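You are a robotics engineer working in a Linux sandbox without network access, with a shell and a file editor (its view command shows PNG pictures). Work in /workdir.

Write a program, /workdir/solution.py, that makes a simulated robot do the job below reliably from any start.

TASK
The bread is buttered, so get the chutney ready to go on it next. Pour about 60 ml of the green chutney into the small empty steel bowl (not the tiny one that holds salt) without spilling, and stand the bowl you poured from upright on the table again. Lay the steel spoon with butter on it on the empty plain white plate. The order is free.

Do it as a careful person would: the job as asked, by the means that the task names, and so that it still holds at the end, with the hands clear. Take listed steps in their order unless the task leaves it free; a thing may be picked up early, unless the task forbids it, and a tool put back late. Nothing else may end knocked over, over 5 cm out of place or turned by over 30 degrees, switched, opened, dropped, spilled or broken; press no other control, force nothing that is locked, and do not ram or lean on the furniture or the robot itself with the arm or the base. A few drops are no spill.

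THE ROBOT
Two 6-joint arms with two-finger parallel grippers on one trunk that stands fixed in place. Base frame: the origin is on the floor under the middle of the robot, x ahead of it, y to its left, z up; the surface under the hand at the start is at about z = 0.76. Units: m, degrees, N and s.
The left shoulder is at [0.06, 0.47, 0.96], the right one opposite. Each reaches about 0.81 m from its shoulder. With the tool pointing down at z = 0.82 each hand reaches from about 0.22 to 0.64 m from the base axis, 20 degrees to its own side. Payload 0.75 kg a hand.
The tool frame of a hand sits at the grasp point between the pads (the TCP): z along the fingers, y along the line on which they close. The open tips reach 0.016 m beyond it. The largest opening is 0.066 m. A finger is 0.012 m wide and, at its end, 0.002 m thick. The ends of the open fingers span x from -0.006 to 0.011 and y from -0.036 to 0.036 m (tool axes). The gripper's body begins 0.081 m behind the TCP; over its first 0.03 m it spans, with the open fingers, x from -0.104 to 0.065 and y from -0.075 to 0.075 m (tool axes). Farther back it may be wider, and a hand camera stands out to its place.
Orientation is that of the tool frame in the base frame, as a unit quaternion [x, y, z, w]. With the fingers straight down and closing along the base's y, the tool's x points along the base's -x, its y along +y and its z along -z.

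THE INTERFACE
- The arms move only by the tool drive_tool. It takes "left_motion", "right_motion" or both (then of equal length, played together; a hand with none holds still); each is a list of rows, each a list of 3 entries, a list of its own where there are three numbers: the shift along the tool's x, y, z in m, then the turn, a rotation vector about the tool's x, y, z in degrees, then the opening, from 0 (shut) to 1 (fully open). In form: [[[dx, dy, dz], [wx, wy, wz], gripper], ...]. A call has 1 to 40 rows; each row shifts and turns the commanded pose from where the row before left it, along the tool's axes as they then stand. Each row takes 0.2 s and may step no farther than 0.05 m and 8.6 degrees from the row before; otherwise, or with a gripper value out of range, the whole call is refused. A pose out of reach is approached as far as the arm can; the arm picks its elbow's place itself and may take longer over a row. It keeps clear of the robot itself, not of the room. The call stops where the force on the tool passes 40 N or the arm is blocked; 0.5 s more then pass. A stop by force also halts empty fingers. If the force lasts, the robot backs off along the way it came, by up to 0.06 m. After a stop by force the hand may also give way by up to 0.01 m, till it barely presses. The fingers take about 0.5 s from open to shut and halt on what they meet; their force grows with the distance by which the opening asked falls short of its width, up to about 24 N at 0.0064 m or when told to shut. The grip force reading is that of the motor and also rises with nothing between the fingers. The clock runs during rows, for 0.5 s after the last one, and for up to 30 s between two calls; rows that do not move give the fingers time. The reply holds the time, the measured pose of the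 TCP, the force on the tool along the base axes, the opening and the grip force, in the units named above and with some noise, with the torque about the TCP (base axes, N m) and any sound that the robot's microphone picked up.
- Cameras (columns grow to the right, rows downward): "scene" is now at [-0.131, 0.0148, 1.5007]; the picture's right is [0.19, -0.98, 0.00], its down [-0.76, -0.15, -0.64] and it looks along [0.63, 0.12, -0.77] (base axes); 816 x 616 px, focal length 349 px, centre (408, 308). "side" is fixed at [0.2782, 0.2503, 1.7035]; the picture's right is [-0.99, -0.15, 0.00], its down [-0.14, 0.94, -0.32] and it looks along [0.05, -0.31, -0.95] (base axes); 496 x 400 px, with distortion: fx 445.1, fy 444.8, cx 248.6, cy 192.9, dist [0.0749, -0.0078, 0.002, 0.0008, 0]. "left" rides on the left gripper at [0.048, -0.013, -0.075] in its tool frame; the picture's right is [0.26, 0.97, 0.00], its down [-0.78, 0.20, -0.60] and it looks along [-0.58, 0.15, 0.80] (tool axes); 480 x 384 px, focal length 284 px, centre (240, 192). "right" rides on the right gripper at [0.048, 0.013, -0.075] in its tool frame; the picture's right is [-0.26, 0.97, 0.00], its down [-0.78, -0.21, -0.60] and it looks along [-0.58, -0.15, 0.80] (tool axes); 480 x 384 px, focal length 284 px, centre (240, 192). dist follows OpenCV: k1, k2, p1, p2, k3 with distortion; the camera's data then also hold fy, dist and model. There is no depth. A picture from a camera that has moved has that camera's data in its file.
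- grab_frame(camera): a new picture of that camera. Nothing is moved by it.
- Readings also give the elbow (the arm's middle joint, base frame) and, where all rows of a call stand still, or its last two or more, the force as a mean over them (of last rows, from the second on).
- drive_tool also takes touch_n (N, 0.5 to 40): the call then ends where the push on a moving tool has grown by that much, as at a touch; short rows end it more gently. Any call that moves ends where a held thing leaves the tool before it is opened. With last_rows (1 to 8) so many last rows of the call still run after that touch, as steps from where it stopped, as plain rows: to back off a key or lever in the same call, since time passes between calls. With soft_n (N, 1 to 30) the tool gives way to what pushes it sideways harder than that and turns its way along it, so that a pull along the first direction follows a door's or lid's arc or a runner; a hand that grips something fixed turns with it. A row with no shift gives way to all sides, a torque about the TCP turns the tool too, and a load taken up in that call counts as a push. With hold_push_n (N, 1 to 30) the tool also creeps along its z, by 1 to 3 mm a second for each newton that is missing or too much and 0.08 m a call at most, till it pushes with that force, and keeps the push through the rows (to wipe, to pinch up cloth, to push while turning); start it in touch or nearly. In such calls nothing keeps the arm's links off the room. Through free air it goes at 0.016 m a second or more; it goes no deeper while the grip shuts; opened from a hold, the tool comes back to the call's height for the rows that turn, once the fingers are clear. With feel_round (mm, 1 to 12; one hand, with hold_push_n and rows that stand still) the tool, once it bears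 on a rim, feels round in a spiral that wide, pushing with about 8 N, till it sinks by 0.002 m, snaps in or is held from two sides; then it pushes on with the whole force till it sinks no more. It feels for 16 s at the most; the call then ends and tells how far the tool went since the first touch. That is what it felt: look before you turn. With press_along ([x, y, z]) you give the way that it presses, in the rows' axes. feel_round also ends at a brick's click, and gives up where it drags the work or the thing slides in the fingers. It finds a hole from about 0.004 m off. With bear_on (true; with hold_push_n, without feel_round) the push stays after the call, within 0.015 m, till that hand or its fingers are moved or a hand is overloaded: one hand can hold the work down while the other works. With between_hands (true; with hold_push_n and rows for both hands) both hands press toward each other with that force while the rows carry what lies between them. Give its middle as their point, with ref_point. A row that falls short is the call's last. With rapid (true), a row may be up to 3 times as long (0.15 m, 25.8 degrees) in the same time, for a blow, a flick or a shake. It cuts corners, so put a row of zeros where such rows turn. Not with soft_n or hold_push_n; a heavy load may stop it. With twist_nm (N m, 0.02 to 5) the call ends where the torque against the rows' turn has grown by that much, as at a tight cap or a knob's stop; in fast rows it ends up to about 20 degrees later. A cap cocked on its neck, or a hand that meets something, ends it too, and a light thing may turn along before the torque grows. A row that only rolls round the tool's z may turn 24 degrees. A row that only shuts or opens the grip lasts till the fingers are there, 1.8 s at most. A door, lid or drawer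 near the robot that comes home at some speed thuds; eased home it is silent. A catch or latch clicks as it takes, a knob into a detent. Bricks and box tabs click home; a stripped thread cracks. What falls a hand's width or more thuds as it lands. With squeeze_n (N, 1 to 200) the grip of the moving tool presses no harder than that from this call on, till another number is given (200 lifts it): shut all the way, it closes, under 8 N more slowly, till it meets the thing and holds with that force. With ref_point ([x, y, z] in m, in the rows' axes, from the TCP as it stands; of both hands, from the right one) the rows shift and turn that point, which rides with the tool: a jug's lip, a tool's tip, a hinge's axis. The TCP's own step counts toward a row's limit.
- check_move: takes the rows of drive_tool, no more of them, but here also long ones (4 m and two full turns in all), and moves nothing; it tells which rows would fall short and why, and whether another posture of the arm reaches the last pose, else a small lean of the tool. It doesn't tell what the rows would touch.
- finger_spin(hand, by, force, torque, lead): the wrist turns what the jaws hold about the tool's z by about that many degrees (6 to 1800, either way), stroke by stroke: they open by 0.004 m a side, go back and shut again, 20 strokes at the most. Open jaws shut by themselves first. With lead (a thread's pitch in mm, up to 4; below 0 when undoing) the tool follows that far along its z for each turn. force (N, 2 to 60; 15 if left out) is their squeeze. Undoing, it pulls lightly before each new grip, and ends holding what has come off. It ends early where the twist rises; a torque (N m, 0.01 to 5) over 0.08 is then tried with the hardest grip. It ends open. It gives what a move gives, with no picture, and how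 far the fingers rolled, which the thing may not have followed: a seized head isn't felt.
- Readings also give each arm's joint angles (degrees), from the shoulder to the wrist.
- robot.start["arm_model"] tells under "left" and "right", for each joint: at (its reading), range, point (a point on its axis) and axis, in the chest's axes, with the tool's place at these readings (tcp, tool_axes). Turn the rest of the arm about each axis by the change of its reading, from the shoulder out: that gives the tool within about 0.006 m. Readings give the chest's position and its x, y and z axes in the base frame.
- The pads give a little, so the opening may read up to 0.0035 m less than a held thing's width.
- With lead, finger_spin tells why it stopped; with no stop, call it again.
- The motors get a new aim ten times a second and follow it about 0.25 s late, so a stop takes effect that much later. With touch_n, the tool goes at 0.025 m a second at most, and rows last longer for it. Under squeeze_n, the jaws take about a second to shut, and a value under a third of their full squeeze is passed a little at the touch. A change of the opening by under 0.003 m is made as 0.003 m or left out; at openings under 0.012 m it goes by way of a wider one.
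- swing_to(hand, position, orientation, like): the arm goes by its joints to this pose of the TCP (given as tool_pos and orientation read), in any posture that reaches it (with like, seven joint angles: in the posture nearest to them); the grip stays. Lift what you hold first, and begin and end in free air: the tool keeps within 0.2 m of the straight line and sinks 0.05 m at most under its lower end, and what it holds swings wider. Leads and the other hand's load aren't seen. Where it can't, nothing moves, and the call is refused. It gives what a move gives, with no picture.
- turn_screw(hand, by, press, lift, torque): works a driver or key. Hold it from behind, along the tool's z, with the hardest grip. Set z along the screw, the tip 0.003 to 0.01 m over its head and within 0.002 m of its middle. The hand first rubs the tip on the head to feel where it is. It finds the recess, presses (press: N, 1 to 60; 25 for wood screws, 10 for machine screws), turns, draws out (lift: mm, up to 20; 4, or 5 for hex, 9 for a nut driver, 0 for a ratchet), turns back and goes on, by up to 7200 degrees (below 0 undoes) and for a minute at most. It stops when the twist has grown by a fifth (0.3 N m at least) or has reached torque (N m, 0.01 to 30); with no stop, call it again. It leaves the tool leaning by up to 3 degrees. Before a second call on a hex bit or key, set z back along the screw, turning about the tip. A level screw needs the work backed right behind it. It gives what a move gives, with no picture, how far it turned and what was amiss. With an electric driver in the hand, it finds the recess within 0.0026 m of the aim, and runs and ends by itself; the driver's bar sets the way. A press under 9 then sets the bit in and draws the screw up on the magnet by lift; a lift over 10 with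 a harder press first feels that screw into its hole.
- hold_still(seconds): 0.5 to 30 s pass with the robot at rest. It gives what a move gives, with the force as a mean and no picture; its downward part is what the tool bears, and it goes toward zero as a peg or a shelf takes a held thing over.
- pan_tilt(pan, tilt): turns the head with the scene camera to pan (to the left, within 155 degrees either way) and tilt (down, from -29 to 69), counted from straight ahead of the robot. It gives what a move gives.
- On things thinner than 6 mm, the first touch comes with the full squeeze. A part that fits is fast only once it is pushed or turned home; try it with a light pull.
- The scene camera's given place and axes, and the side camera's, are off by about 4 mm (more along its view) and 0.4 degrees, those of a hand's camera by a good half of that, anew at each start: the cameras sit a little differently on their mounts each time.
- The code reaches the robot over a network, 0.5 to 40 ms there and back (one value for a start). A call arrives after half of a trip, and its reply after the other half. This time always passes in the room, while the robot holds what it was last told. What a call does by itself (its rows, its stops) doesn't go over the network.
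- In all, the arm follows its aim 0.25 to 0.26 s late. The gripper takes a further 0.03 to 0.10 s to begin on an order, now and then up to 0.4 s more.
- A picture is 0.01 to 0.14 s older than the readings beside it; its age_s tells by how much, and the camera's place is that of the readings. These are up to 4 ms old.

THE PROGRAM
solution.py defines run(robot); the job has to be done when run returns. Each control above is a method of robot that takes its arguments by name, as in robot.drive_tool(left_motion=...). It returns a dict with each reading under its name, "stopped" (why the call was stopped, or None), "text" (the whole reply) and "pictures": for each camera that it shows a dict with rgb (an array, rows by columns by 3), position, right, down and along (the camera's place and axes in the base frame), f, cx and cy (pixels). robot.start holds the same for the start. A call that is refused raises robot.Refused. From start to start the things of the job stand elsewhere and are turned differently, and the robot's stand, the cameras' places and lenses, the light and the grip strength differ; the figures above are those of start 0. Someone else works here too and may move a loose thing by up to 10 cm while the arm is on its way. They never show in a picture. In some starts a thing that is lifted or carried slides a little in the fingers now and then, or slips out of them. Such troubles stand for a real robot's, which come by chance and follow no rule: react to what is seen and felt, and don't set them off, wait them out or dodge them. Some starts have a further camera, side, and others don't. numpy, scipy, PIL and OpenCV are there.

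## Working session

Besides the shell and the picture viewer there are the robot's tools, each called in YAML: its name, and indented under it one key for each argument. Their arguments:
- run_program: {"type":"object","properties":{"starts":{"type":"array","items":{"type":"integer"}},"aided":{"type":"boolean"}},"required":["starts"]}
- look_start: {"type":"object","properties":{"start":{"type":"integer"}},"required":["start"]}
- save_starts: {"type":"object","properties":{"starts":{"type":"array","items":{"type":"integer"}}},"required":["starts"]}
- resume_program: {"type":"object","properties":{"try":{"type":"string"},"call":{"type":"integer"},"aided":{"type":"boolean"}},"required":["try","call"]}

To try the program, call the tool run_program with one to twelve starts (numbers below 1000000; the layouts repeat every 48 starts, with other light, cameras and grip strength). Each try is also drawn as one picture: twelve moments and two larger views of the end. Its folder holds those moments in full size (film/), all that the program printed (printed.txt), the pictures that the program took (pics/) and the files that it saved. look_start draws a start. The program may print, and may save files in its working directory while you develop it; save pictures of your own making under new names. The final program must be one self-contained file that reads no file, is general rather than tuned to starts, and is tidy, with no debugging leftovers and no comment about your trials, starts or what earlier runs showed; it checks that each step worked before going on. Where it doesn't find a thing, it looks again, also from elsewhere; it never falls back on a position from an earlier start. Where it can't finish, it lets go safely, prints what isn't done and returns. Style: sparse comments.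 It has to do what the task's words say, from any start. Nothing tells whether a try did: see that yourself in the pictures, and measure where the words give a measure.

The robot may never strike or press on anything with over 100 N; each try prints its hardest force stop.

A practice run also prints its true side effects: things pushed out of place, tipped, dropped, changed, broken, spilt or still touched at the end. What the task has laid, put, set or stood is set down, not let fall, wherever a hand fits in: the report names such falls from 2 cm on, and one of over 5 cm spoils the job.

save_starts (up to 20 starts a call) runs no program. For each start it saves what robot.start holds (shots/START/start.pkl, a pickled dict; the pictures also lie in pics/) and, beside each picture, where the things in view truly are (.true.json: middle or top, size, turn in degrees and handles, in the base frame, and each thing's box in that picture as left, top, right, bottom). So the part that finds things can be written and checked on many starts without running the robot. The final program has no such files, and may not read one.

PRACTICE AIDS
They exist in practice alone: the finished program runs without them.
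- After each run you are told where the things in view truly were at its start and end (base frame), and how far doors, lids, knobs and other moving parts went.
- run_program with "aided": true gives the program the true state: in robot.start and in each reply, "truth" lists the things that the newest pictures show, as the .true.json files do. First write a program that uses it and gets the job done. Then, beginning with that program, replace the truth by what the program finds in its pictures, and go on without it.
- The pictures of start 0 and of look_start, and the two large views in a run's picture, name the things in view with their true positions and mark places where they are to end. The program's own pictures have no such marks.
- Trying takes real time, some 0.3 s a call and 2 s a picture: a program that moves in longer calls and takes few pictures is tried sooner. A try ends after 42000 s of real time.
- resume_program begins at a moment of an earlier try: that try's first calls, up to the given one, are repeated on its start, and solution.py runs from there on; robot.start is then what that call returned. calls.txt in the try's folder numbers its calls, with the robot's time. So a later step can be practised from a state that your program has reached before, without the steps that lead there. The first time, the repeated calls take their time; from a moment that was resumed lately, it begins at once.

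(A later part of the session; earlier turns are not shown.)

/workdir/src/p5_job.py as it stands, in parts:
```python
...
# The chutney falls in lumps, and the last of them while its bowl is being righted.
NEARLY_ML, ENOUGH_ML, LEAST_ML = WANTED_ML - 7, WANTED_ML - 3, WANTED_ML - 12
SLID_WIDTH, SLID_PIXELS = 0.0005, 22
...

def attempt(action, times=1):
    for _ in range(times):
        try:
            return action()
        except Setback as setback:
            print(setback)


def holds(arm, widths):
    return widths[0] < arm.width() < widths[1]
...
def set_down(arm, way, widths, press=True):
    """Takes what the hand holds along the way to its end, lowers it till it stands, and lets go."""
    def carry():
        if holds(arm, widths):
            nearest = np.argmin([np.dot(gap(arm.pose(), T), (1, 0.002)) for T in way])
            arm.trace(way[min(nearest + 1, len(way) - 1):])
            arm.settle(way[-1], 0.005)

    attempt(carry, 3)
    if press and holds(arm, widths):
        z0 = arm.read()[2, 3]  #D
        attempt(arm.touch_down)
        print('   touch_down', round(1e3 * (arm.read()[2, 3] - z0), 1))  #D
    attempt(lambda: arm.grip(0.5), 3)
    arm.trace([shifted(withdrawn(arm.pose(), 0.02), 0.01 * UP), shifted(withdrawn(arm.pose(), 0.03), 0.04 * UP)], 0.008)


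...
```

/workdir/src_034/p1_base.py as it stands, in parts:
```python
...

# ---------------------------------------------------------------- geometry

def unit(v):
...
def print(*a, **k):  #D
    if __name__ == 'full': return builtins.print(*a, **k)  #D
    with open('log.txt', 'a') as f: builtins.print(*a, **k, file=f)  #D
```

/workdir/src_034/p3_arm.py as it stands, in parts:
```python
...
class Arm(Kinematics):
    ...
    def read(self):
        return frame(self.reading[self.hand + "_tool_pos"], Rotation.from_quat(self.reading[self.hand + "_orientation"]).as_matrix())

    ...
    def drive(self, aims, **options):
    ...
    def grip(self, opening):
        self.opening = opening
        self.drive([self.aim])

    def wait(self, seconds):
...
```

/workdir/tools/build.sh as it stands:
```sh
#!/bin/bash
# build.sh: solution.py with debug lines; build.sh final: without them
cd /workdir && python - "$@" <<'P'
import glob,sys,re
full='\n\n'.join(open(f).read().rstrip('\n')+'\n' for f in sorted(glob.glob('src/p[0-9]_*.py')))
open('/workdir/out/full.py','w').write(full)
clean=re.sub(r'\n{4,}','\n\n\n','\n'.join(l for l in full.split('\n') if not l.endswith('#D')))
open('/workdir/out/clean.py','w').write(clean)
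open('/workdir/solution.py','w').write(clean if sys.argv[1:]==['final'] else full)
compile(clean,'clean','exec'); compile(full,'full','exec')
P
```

run_program:
  starts: [97,51,108,70,81,20]
  aided: true

```text
start 97: the program ran to its end; ended at 406 s after 263 calls; force stops 0; side effects: none; picture: runs/039_start97/film.png
truly, at the start (base frame, m): steel bowl of green chutney middle [0.464, -0.169, 0.782], turned -2.0 degrees; small steel dip bowl middle [0.605, 0.033, 0.778], turned 0.0 degrees; plank table top [0.47, -0.05, 0.76], turned -90.0 degrees; steel butter spoon middle [0.303, -0.181, 0.766], turned 77.0 degrees; side plate middle [0.36, 0.215, 0.77], turned -90.0 degrees; butter-smeared bread slice middle [0.312, 0.017, 0.786]; bread slice middle [0.298, 0.012, 0.773]; speckled side plate middle [0.296, 0.009, 0.769], turned -90.0 degrees; tomato slice middle [0.358, 0.393, 0.774], turned -15.0 degrees; tomato slice middle [0.364, 0.402, 0.767], turned -7.0 degrees; tomato slice middle [0.295, 0.41, 0.767], turned 33.0 degrees; tomato ketchup bottle flip lid middle [0.675, -0.3, 0.96], turned to -0.0 degrees (shut 0.0, open 150.0); steel plate of salad slices middle [0.34, 0.455, 0.769], turned -90.0 degrees; tomato slice middle [0.325, 0.463, 0.768], turned 171.0 degrees; tiny steel salt bowl middle [0.652, -0.205, 0.774], turned -90.0 degrees; tomato ketchup bottle middle [0.675, -0.3, 0.858], turned -98.0 degrees
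truly, at the end (base frame, m): steel bowl of green chutney middle [0.481, -0.025, 0.782], turned -9.0 degrees; small steel dip bowl middle [0.605, 0.033, 0.778], turned 0.0 degrees; plank table top [0.47, -0.05, 0.76], turned -90.0 degrees; steel butter spoon middle [0.333, 0.214, 0.777], turned 54.0 degrees; side plate middle [0.36, 0.215, 0.77], turned -90.0 degrees; tomato slice middle [0.325, 0.463, 0.768], turned 171.0 degrees; cucumber slice middle [0.316, 0.516, 0.767], turned 151.0 degrees; cucumber slice middle [0.358, 0.504, 0.771], turned 170.0 degrees; tomato slice middle [0.295, 0.41, 0.767], turned 33.0 degrees; steel plate of salad slices middle [0.34, 0.455, 0.769], turned -90.0 degrees; tomato slice middle [0.358, 0.393, 0.774], turned -15.0 degrees; cucumber slice middle [0.364, 0.513, 0.766], turned -95.0 degrees; tomato slice middle [0.364, 0.402, 0.767], turned -7.0 degrees; cucumber slice middle [0.399, 0.478, 0.766], turned 156.0 degrees; lunch box lid middle [0.53, -0.473, 0.827], turned to -0.0 degrees (shut 0.0, open 105.0); boiled potato slice middle [0.366, 0.648, 0.768], turned 171.0 degrees
truly, parts that move: tomato ketchup bottle flip lid turns from 0 (shut) to 150 (open) degrees: -0 at the start, -0 to -0 on the way, -0 at the end; lunch box lid turns from 0 (shut) to 105 (open) degrees: -0 at the start, -0 to -0 on the way, -0 at the end; sandwich press lid turns from 0 (shut) to 100 (open) degrees: -0 at the start, -0 to -0 on the way, -0 at the end; dial turns from 0 (shut) to 355 (open) degrees: 0 at the start, 0 to 0 on the way, 0 at the end

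start 51: the program ran to its end; ended at 210 s after 137 calls; force stops 0; side effects: none; picture: runs/039_start51/film.png
truly, at the start (base frame, m): steel bowl of green chutney middle [0.494, -0.26, 0.782], turned -176.0 degrees; small steel dip bowl middle [0.489, -0.023, 0.778], turned 98.0 degrees; plank table top [0.47, -0.05, 0.76], turned -90.0 degrees; steel butter spoon middle [0.303, -0.181, 0.766], turned 77.0 degrees; side plate middle [0.36, 0.215, 0.77], turned -90.0 degrees; butter-smeared bread slice middle [0.312, 0.017, 0.786]; bread slice middle [0.298, 0.012, 0.773]; speckled side plate middle [0.296, 0.01, 0.769], turned -90.0 degrees; tomato slice middle [0.358, 0.393, 0.774], turned -15.0 degrees; tomato slice middle [0.364, 0.402, 0.767], turned -7.0 degrees; tomato slice middle [0.295, 0.41, 0.767], turned 33.0 degrees; tomato ketchup bottle flip lid middle [0.675, -0.3, 0.96], turned to -0.0 degrees (shut 0.0, open 150.0); steel plate of salad slices middle [0.34, 0.455, 0.769], turned -90.0 degrees
truly, at the end (base frame, m): steel bowl of green chutney middle [0.492, -0.261, 0.782], turned -173.0 degrees; small steel dip bowl middle [0.489, -0.023, 0.778], turned 98.0 degrees; plank table top [0.47, -0.05, 0.76], turned -90.0 degrees; steel butter spoon middle [0.351, 0.186, 0.777], turned 59.0 degrees; side plate middle [0.36, 0.215, 0.77], turned -90.0 degrees; tomato slice middle [0.325, 0.463, 0.768], turned 171.0 degrees; cucumber slice middle [0.358, 0.504, 0.771], turned 170.0 degrees; cucumber slice middle [0.316, 0.517, 0.767], turned 151.0 degrees; tomato slice middle [0.295, 0.41, 0.767], turned 33.0 degrees; steel plate of salad slices middle [0.34, 0.455, 0.769], turned -90.0 degrees; tomato slice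 middle [0.358, 0.393, 0.774], turned -15.0 degrees; cucumber slice middle [0.364, 0.513, 0.766], turned -95.0 degrees; tomato slice middle [0.364, 0.402, 0.767], turned -7.0 degrees; cucumber slice middle [0.399, 0.479, 0.766], turned 156.0 degrees; lunch box lid middle [0.53, -0.473, 0.827], turned to -0.0 degrees (shut 0.0, open 105.0); boiled potato slice middle [0.366, 0.648, 0.768], turned 171.0 degrees
truly, parts that move: tomato ketchup bottle flip lid turns from 0 (shut) to 150 (open) degrees: -0 at the start, -0 to -0 on the way, -0 at the end; lunch box lid turns from 0 (shut) to 105 (open) degrees: -0 at the start, -0 to -0 on the way, -0 at the end; sandwich press lid turns from 0 (shut) to 100 (open) degrees: -0 at the start, -0 to -0 on the way, -0 at the end; sandwich press switch turns from -7 (shut) to 7 (open) degrees: -7 at the start, -7 to -7 on the way, -7 at the end; dial turns from 0 (shut) to 355 (open) degrees: 0 at the start, 0 to 0 on the way, 0 at the end

start 108: the program ran to its end; ended at 316 s after 188 calls; force stops 0; side effects: none; picture: runs/039_start108/film.png
truly, at the start (base frame, m): steel bowl of green chutney middle [0.505, -0.182, 0.782], turned 56.0 degrees; small steel dip bowl middle [0.599, 0.01, 0.778], turned -6.0 degrees; plank table top [0.52, -0.05, 0.76], turned -90.0 degrees; steel butter spoon middle [0.353, -0.181, 0.766], turned 77.0 degrees; side plate middle [0.41, 0.215, 0.77], turned -90.0 degrees; butter-smeared bread slice middle [0.362, 0.017, 0.786]; bread slice middle [0.348, 0.012, 0.773]; speckled side plate middle [0.346, 0.009, 0.769], turned -90.0 degrees; tomato slice middle [0.408, 0.393, 0.774], turned -15.0 degrees; tomato slice middle [0.345, 0.41, 0.767],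 turned 33.0 degrees; tomato slice middle [0.414, 0.402, 0.767], turned -7.0 degrees; steel plate of salad slices middle [0.39, 0.455, 0.769], turned -90.0 degrees; tomato slice middle [0.375, 0.463, 0.768], turned 171.0 degrees; cucumber slice middle [0.449, 0.478, 0.766], turned 156.0 degrees
truly, at the end (base frame, m): steel bowl of green chutney middle [0.512, -0.166, 0.782], turned 37.0 degrees; small steel dip bowl middle [0.599, 0.01, 0.778], turned -6.0 degrees; plank table top [0.52, -0.05, 0.76], turned -90.0 degrees; steel butter spoon middle [0.402, 0.18, 0.777], turned 48.0 degrees; side plate middle [0.41, 0.215, 0.77], turned -90.0 degrees; tomato slice middle [0.375, 0.463, 0.768], turned 171.0 degrees; tomato slice middle [0.345, 0.41, 0.767], turned 33.0 degrees; cucumber slice middle [0.366, 0.516, 0.767], turned 151.0 degrees; steel plate of salad slices middle [0.39, 0.455, 0.769], turned -90.0 degrees; cucumber slice middle [0.408, 0.504, 0.771], turned 170.0 degrees; tomato slice middle [0.408, 0.393, 0.774], turned -15.0 degrees; cucumber slice middle [0.414, 0.513, 0.766], turned -95.0 degrees; tomato slice middle [0.414, 0.402, 0.767], turned -7.0 degrees; cucumber slice middle [0.449, 0.478, 0.766], turned 156.0 degrees; boiled potato slice middle [0.416, 0.648, 0.768], turned 171.0 degrees; onion slice middle [0.333, 0.685, 0.766], turned 160.0 degrees
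truly, parts that move: lunch box lid turns from 0 (shut) to 105 (open) degrees: -0 at the start, -0 to -0 on the way, -0 at the end; sandwich press lid turns from 0 (shut) to 100 (open) degrees: -0 at the start, -0 to -0 on the way, -0 at the end; tomato ketchup bottle flip lid turns from 0 (shut) to 150 (open) degrees: -0 at the start, -0 to -0 on the way, -0 at the end; dial turns from 0 (shut) to 355 (open) degrees: 0 at the start, 0 to 0 on the way, 0 at the end

start 70: the program ran to its end; ended at 235 s after 143 calls; force stops 0; side effects: none; picture: runs/039_start70/film.png
truly, at the start (base frame, m): steel bowl of green chutney middle [0.535, -0.226, 0.782], turned -125.0 degrees; small steel dip bowl middle [0.504, 0.036, 0.778], turned 117.0 degrees; plank table top [0.52, 0.0, 0.76], turned -90.0 degrees; steel butter spoon middle [0.353, -0.131, 0.766], turned 77.0 degrees; side plate middle [0.402, 0.267, 0.77], turned -90.0 degrees; butter-smeared bread slice middle [0.362, 0.067, 0.786]; bread slice middle [0.348, 0.062, 0.773]; speckled side plate middle [0.347, 0.059, 0.769], turned -90.0 degrees
truly, at the end (base frame, m): steel bowl of green chutney middle [0.538, -0.226, 0.782], turned -130.0 degrees; small steel dip bowl middle [0.504, 0.036, 0.778], turned 117.0 degrees; plank table top [0.52, 0.0, 0.76], turned -90.0 degrees; steel butter spoon middle [0.395, 0.255, 0.778], turned 107.0 degrees; side plate middle [0.402, 0.267, 0.77], turned -90.0 degrees; tomato slice middle [0.345, 0.46, 0.767], turned 33.0 degrees; tomato slice middle [0.375, 0.513, 0.768], turned 171.0 degrees; tomato slice middle [0.408, 0.443, 0.774], turned -15.0 degrees; steel plate of salad slices middle [0.39, 0.505, 0.769], turned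 -90.0 degrees; cucumber slice middle [0.367, 0.566, 0.767], turned 151.0 degrees; tomato slice middle [0.414, 0.452, 0.767], turned -7.0 degrees; cucumber slice middle [0.408, 0.554, 0.771], turned 170.0 degrees; cucumber slice middle [0.414, 0.563, 0.766], turned -95.0 degrees; cucumber slice middle [0.449, 0.528, 0.766], turned 156.0 degrees; sandwich press lid middle [0.457, -0.695, 0.853], turned to -0.0 degrees (shut 0.0, open 100.0); lunch box lid middle [0.58, -0.423, 0.827], turned to -0.0 degrees (shut 0.0, open 105.0)
truly, parts that move: sandwich press lid turns from 0 (shut) to 100 (open) degrees: -0 at the start, -0 to -0 on the way, -0 at the end; lunch box lid turns from 0 (shut) to 105 (open) degrees: -0 at the start, -0 to -0 on the way, -0 at the end; sandwich press switch turns from -7 (shut) to 7 (open) degrees: -7 at the start, -7 to -7 on the way, -7 at the end; tomato ketchup bottle flip lid turns from 0 (shut) to 150 (open) degrees: -0 at the start, -0 to -0 on the way, -0 at the end; dial turns from 0 (shut) to 355 (open) degrees: 0 at the start, 0 to 0 on the way, 0 at the end

start 81: the program ran to its end; ended at 311 s after 196 calls; force stops 2, the hardest at 53 N; side effects: none; picture: runs/039_start81/film.png
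truly, at the start (base frame, m): steel bowl of green chutney middle [0.569, -0.266, 0.782], turned -169.0 degrees; small steel dip bowl middle [0.598, -0.068, 0.778], turned 115.0 degrees; plank table top [0.52, -0.05, 0.76], turned -90.0 degrees; steel butter spoon middle [0.353, -0.181, 0.766], turned 77.0 degrees; side plate middle [0.41, 0.215, 0.77], turned -90.0 degrees; butter-smeared bread slice middle [0.362, 0.017, 0.786]; bread slice middle [0.348, 0.012, 0.773]; speckled side plate middle [0.346, 0.01, 0.769], turned -90.0 degrees; sandwich press lid middle [0.457, -0.745, 0.853], turned to -0.0 degrees (shut 0.0, open 100.0); sandwich press middle [0.434, -0.745, 0.794], turned 90.0 degrees; sandwich press cord middle [0.247, -0.912, 0.795]; tomato slice middle [0.408, 0.393, 0.774], turned -15.0 degrees; tomato slice middle [0.345, 0.41, 0.767], turned 33.0 degrees; tomato slice middle [0.414, 0.402, 0.767], turned -7.0 degrees; sandwich press switch middle [0.571, -0.635, 0.788], turned to -7.0 degrees (shut -7.0, open 7.0); steel plate of salad slices middle [0.39, 0.455, 0.769], turned -90.0 degrees
truly, at the end (base frame, m): steel bowl of green chutney middle [0.573, -0.271, 0.782], turned -176.0 degrees; small steel dip bowl middle [0.598, -0.068, 0.778], turned 115.0 degrees; plank table top [0.52, -0.05, 0.76], turned -90.0 degrees; steel butter spoon middle [0.398, 0.2, 0.777], turned 51.0 degrees; side plate middle [0.41, 0.215, 0.77], turned -90.0 degrees; tomato slice middle [0.375, 0.463, 0.768], turned 171.0 degrees; tomato slice middle [0.345, 0.41, 0.767], turned 33.0 degrees; cucumber slice middle [0.366, 0.517, 0.767], turned 151.0 degrees; steel plate of salad slices middle [0.39, 0.455, 0.769], turned -90.0 degrees; cucumber slice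 middle [0.408, 0.504, 0.771], turned 170.0 degrees; tomato slice middle [0.408, 0.393, 0.774], turned -15.0 degrees; cucumber slice middle [0.414, 0.513, 0.766], turned -95.0 degrees; tomato slice middle [0.414, 0.402, 0.767], turned -7.0 degrees; cucumber slice middle [0.449, 0.479, 0.766], turned 156.0 degrees; boiled potato slice middle [0.416, 0.648, 0.768], turned 171.0 degrees; onion slice middle [0.333, 0.685, 0.766], turned 160.0 degrees
truly, parts that move: sandwich press lid turns from 0 (shut) to 100 (open) degrees: -0 at the start, -0 to -0 on the way, -0 at the end; sandwich press switch turns from -7 (shut) to 7 (open) degrees: -7 at the start, -7 to -7 on the way, -7 at the end; lunch box lid turns from 0 (shut) to 105 (open) degrees: -0 at the start, -0 to -0 on the way, -0 at the end; tomato ketchup bottle flip lid turns from 0 (shut) to 150 (open) degrees: -0 at the start, -0 to -0 on the way, -0 at the end; dial turns from 0 (shut) to 355 (open) degrees: 0 at the start, 0 to 0 on the way, 0 at the end

start 20: the program ran to its end; ended at 257 s after 160 calls; force stops 0; side effects: none; picture: runs/039_start20/film.png
truly, at the start (base frame, m): steel bowl of green chutney middle [0.445, -0.274, 0.782], turned 121.0 degrees; small steel dip bowl middle [0.567, 0.074, 0.778], turned -118.0 degrees; plank table top [0.47, -0.05, 0.76], turned -90.0 degrees; steel butter spoon middle [0.303, -0.181, 0.766], turned 77.0 degrees; side plate middle [0.36, 0.215, 0.77], turned -90.0 degrees; butter-smeared bread slice middle [0.312, 0.017, 0.786]; bread slice middle [0.298, 0.012, 0.773]; speckled side plate middle [0.296, 0.01, 0.769], turned -90.0 degrees; tiny steel salt bowl middle [0.652, -0.205, 0.774], turned -90.0 degrees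; tomato ketchup bottle middle [0.675, -0.3, 0.858], turned -98.0 degrees; lunch box lid middle [0.53, -0.473, 0.827], turned to -0.0 degrees (shut 0.0, open 105.0); tomato slice middle [0.358, 0.393, 0.774], turned -15.0 degrees
truly, at the end (base frame, m): steel bowl of green chutney middle [0.493, -0.056, 0.782], turned 122.0 degrees; small steel dip bowl middle [0.567, 0.074, 0.778], turned -118.0 degrees; plank table top [0.47, -0.05, 0.76], turned -90.0 degrees; steel butter spoon middle [0.349, 0.19, 0.777], turned 48.0 degrees; side plate middle [0.36, 0.215, 0.77], turned -90.0 degrees; tomato slice middle [0.325, 0.463, 0.768], turned 171.0 degrees; cucumber slice middle [0.358, 0.504, 0.771], turned 170.0 degrees; cucumber slice middle [0.316, 0.517, 0.767], turned 151.0 degrees; tomato slice middle [0.295, 0.41, 0.767], turned 33.0 degrees; steel plate of salad slices middle [0.34, 0.455, 0.769], turned -90.0 degrees; tomato slice middle [0.358, 0.393, 0.774], turned -15.0 degrees; cucumber slice middle [0.364, 0.513, 0.766], turned -95.0 degrees; tomato slice middle [0.364, 0.402, 0.767], turned -7.0 degrees; cucumber slice middle [0.399, 0.479, 0.766], turned 156.0 degrees; lunch box lid middle [0.53, -0.473, 0.827], turned to -0.0 degrees (shut 0.0, open 105.0); boiled potato slice middle [0.366, 0.648, 0.768], turned 171.0 degrees
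truly, parts that move: lunch box lid turns from 0 (shut) to 105 (open) degrees: -0 at the start, -0 to -0 on the way, -0 at the end; tomato ketchup bottle flip lid turns from 0 (shut) to 150 (open) degrees: -0 at the start, -0 to -0 on the way, -0 at the end; dial turns from 0 (shut) to 355 (open) degrees: 0 at the start, 0 to 0 on the way, 0 at the end; sandwich press lid turns from 0 (shut) to 100 (open) degrees: -0 at the start, -0 to -0 on the way, -0 at the end
```

```bash
cd /workdir && for s in 97 51 108 70 81 20; do echo "== $s"; grep -h -E "^the |^a |^no|Done|SWING" runs/039_start$s/log.txt | cut -c1-110; done; grep -n -B3 -E "^the |SWING" runs/039_start81/log.txt | cut -c1-165 | head -24
```

```text
== 97
the chutney bowl has slid in the fingers
the chutney bowl has slid in the fingers
the chutney bowl has slid in the fingers
Done: about 66 ml poured.
== 51
Done: about 69 ml poured.
== 108
the right arm was stopped: stopped in row 6 (right hand): the held thing left the tool; the commanded pose is 
the spoon is not in the right hand
the chutney bowl has slid in the fingers
Done: about 57 ml poured.
== 70
the left arm was stopped: stopped in row 5 (left hand): the held thing left the tool; the commanded pose is no
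Done: about 60 ml poured.
== 81
the right arm was stopped: stopped in row 1 (right hand): the force on the tool passed its limit at 40 N (the 
the right arm was stopped: stopped in row 1 (right hand): the force on the tool passed its limit at 53 N (the 
Done: about 66 ml poured.
== 20
Done: about 62 ml poured.
26-   touch_down -3.8
27-   resync [ 0.   0.   0.   0.3  0.  -0.9]
28-   t 33.0 right 9 miss [-1.6  3.7  4.6] q [  24.    7.  137.   76.   32. -120.] lead [-0.4 -0.4 -0.2  1.3  0.3 -1.2] F 9 w 0.0326
29:the right arm was stopped: stopped in row 1 (right hand): the force on the tool passed its limit at 40 N (the readings are from after the stop); the commanded pos
--
49-aside 0.0017 along -0.0019
50-   t 48.8 right 2 miss [-2.1 -0.3 -1.8] q [  22.   19.  139.   96.   31. -144.] lead [-0.3  1.1 -0.1  0.4 -0.1 -0.3] F 12 w 0.0427
51-   t 56.0 right 9 miss [-4.3 -1.7 -4. ] q [  19.    8.  140.   75.   34. -123.] lead [-0.  -0.9  0.4  0.8  0.1 -0.3] F 14 w 0.033
52:the right arm was stopped: stopped in row 1 (right hand): the force on the tool passed its limit at 53 N (the readings are from after the stop); the commanded pos
```

```bash
cd /workdir && python tools/brief.py 039_start51 039_start81 039_start97 | grep -E "pour:|=====" | sed -E 's/#[0-9]+\[[^]]*\]//g; s/w0\.[0-9]+//g' | cut -c1-260; python - <<'P'
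def edit(f,pairs):
    s=open(f).read()
    for a,b in pairs:
        assert s.count(a)==1,a
        s=s.replace(a,b)
    open(f,'w').write(s)
A='''def attempt(action, times=1):
    for _ in range(times):
        try:
            return action()
        except Setback as setback:
            print(setback)


'''
edit('src/p5_job.py',[(A,''),('    attempt(lambda: arm.grip(0.5), 3)\n','    arm.grip(0.5)\n')])
edit('src/p1_base.py',[('# ---------------------------------------------------------------- geometry\n',A+'# ---------------------------------------------------------------- geometry\n')])
edit('src/p3_arm.py',[('''        self.opening = opening
        self.drive([self.aim])
''','''        self.opening = opening
        attempt(lambda: self.drive([self.aim]), 3)
''')])
P
bash tools/build.sh final
```

```text
===== 039_start51
  pour: 48:0 57:4 60:15 63:20 66:32 66:39 67:39 68:39 69:39 70:39 72:39 73:42 74:50 74:51 76:53 77:53 78:53 79:53 80:53 82:62 33:69
===== 039_start81
  pour: 48:0 60:7 63:20 66:20 69:24 69:25 72:36 72:41 72:44 74:42 75:47 75:47 76:47 78:47 79:47 80:47 81:48 82:53 83:56 33:56 77:56 78:54 79:56 80:54 81:54 83:56 84:54 85:57 86:63 33:66
===== 039_start97
  pour: 48:0 66:5 69:7 72:7 75:17 78:35 78:35 80:36 82:36 83:36 84:39 86:45 86:45 87:45 88:45 90:47 91:45 92:45 93:47 94:48 96:48 97:47 98:48 99:50 100:50 102:50 103:51 104:57 33:66
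```

```bash
cd /workdir && sed -i 's/WANTED_ML - 7, WANTED_ML - 3,/WANTED_ML - 8, WANTED_ML - 3,/' src/p5_job.py && bash tools/build.sh final && rm -rf src_040 && cp -r src src_040 && grep -n -E "VERBOSE|TRUTH|LOG\b|FITS|pickle|builtins|#D|open\(|truth|NEARLY_ML, ENOUGH" solution.py; python -c "
import runpy; d=runpy.run_path('/workdir/solution.py'); print(d['run'])"; md5sum solution.py
```

```text
942:NEARLY_ML, ENOUGH_ML, LEAST_ML = WANTED_ML - 8, WANTED_ML - 3, WANTED_ML - 12
<function run at 0x7f54234959e0>
6e669e839e752f7b8b935d220d02e53d  solution.py
```

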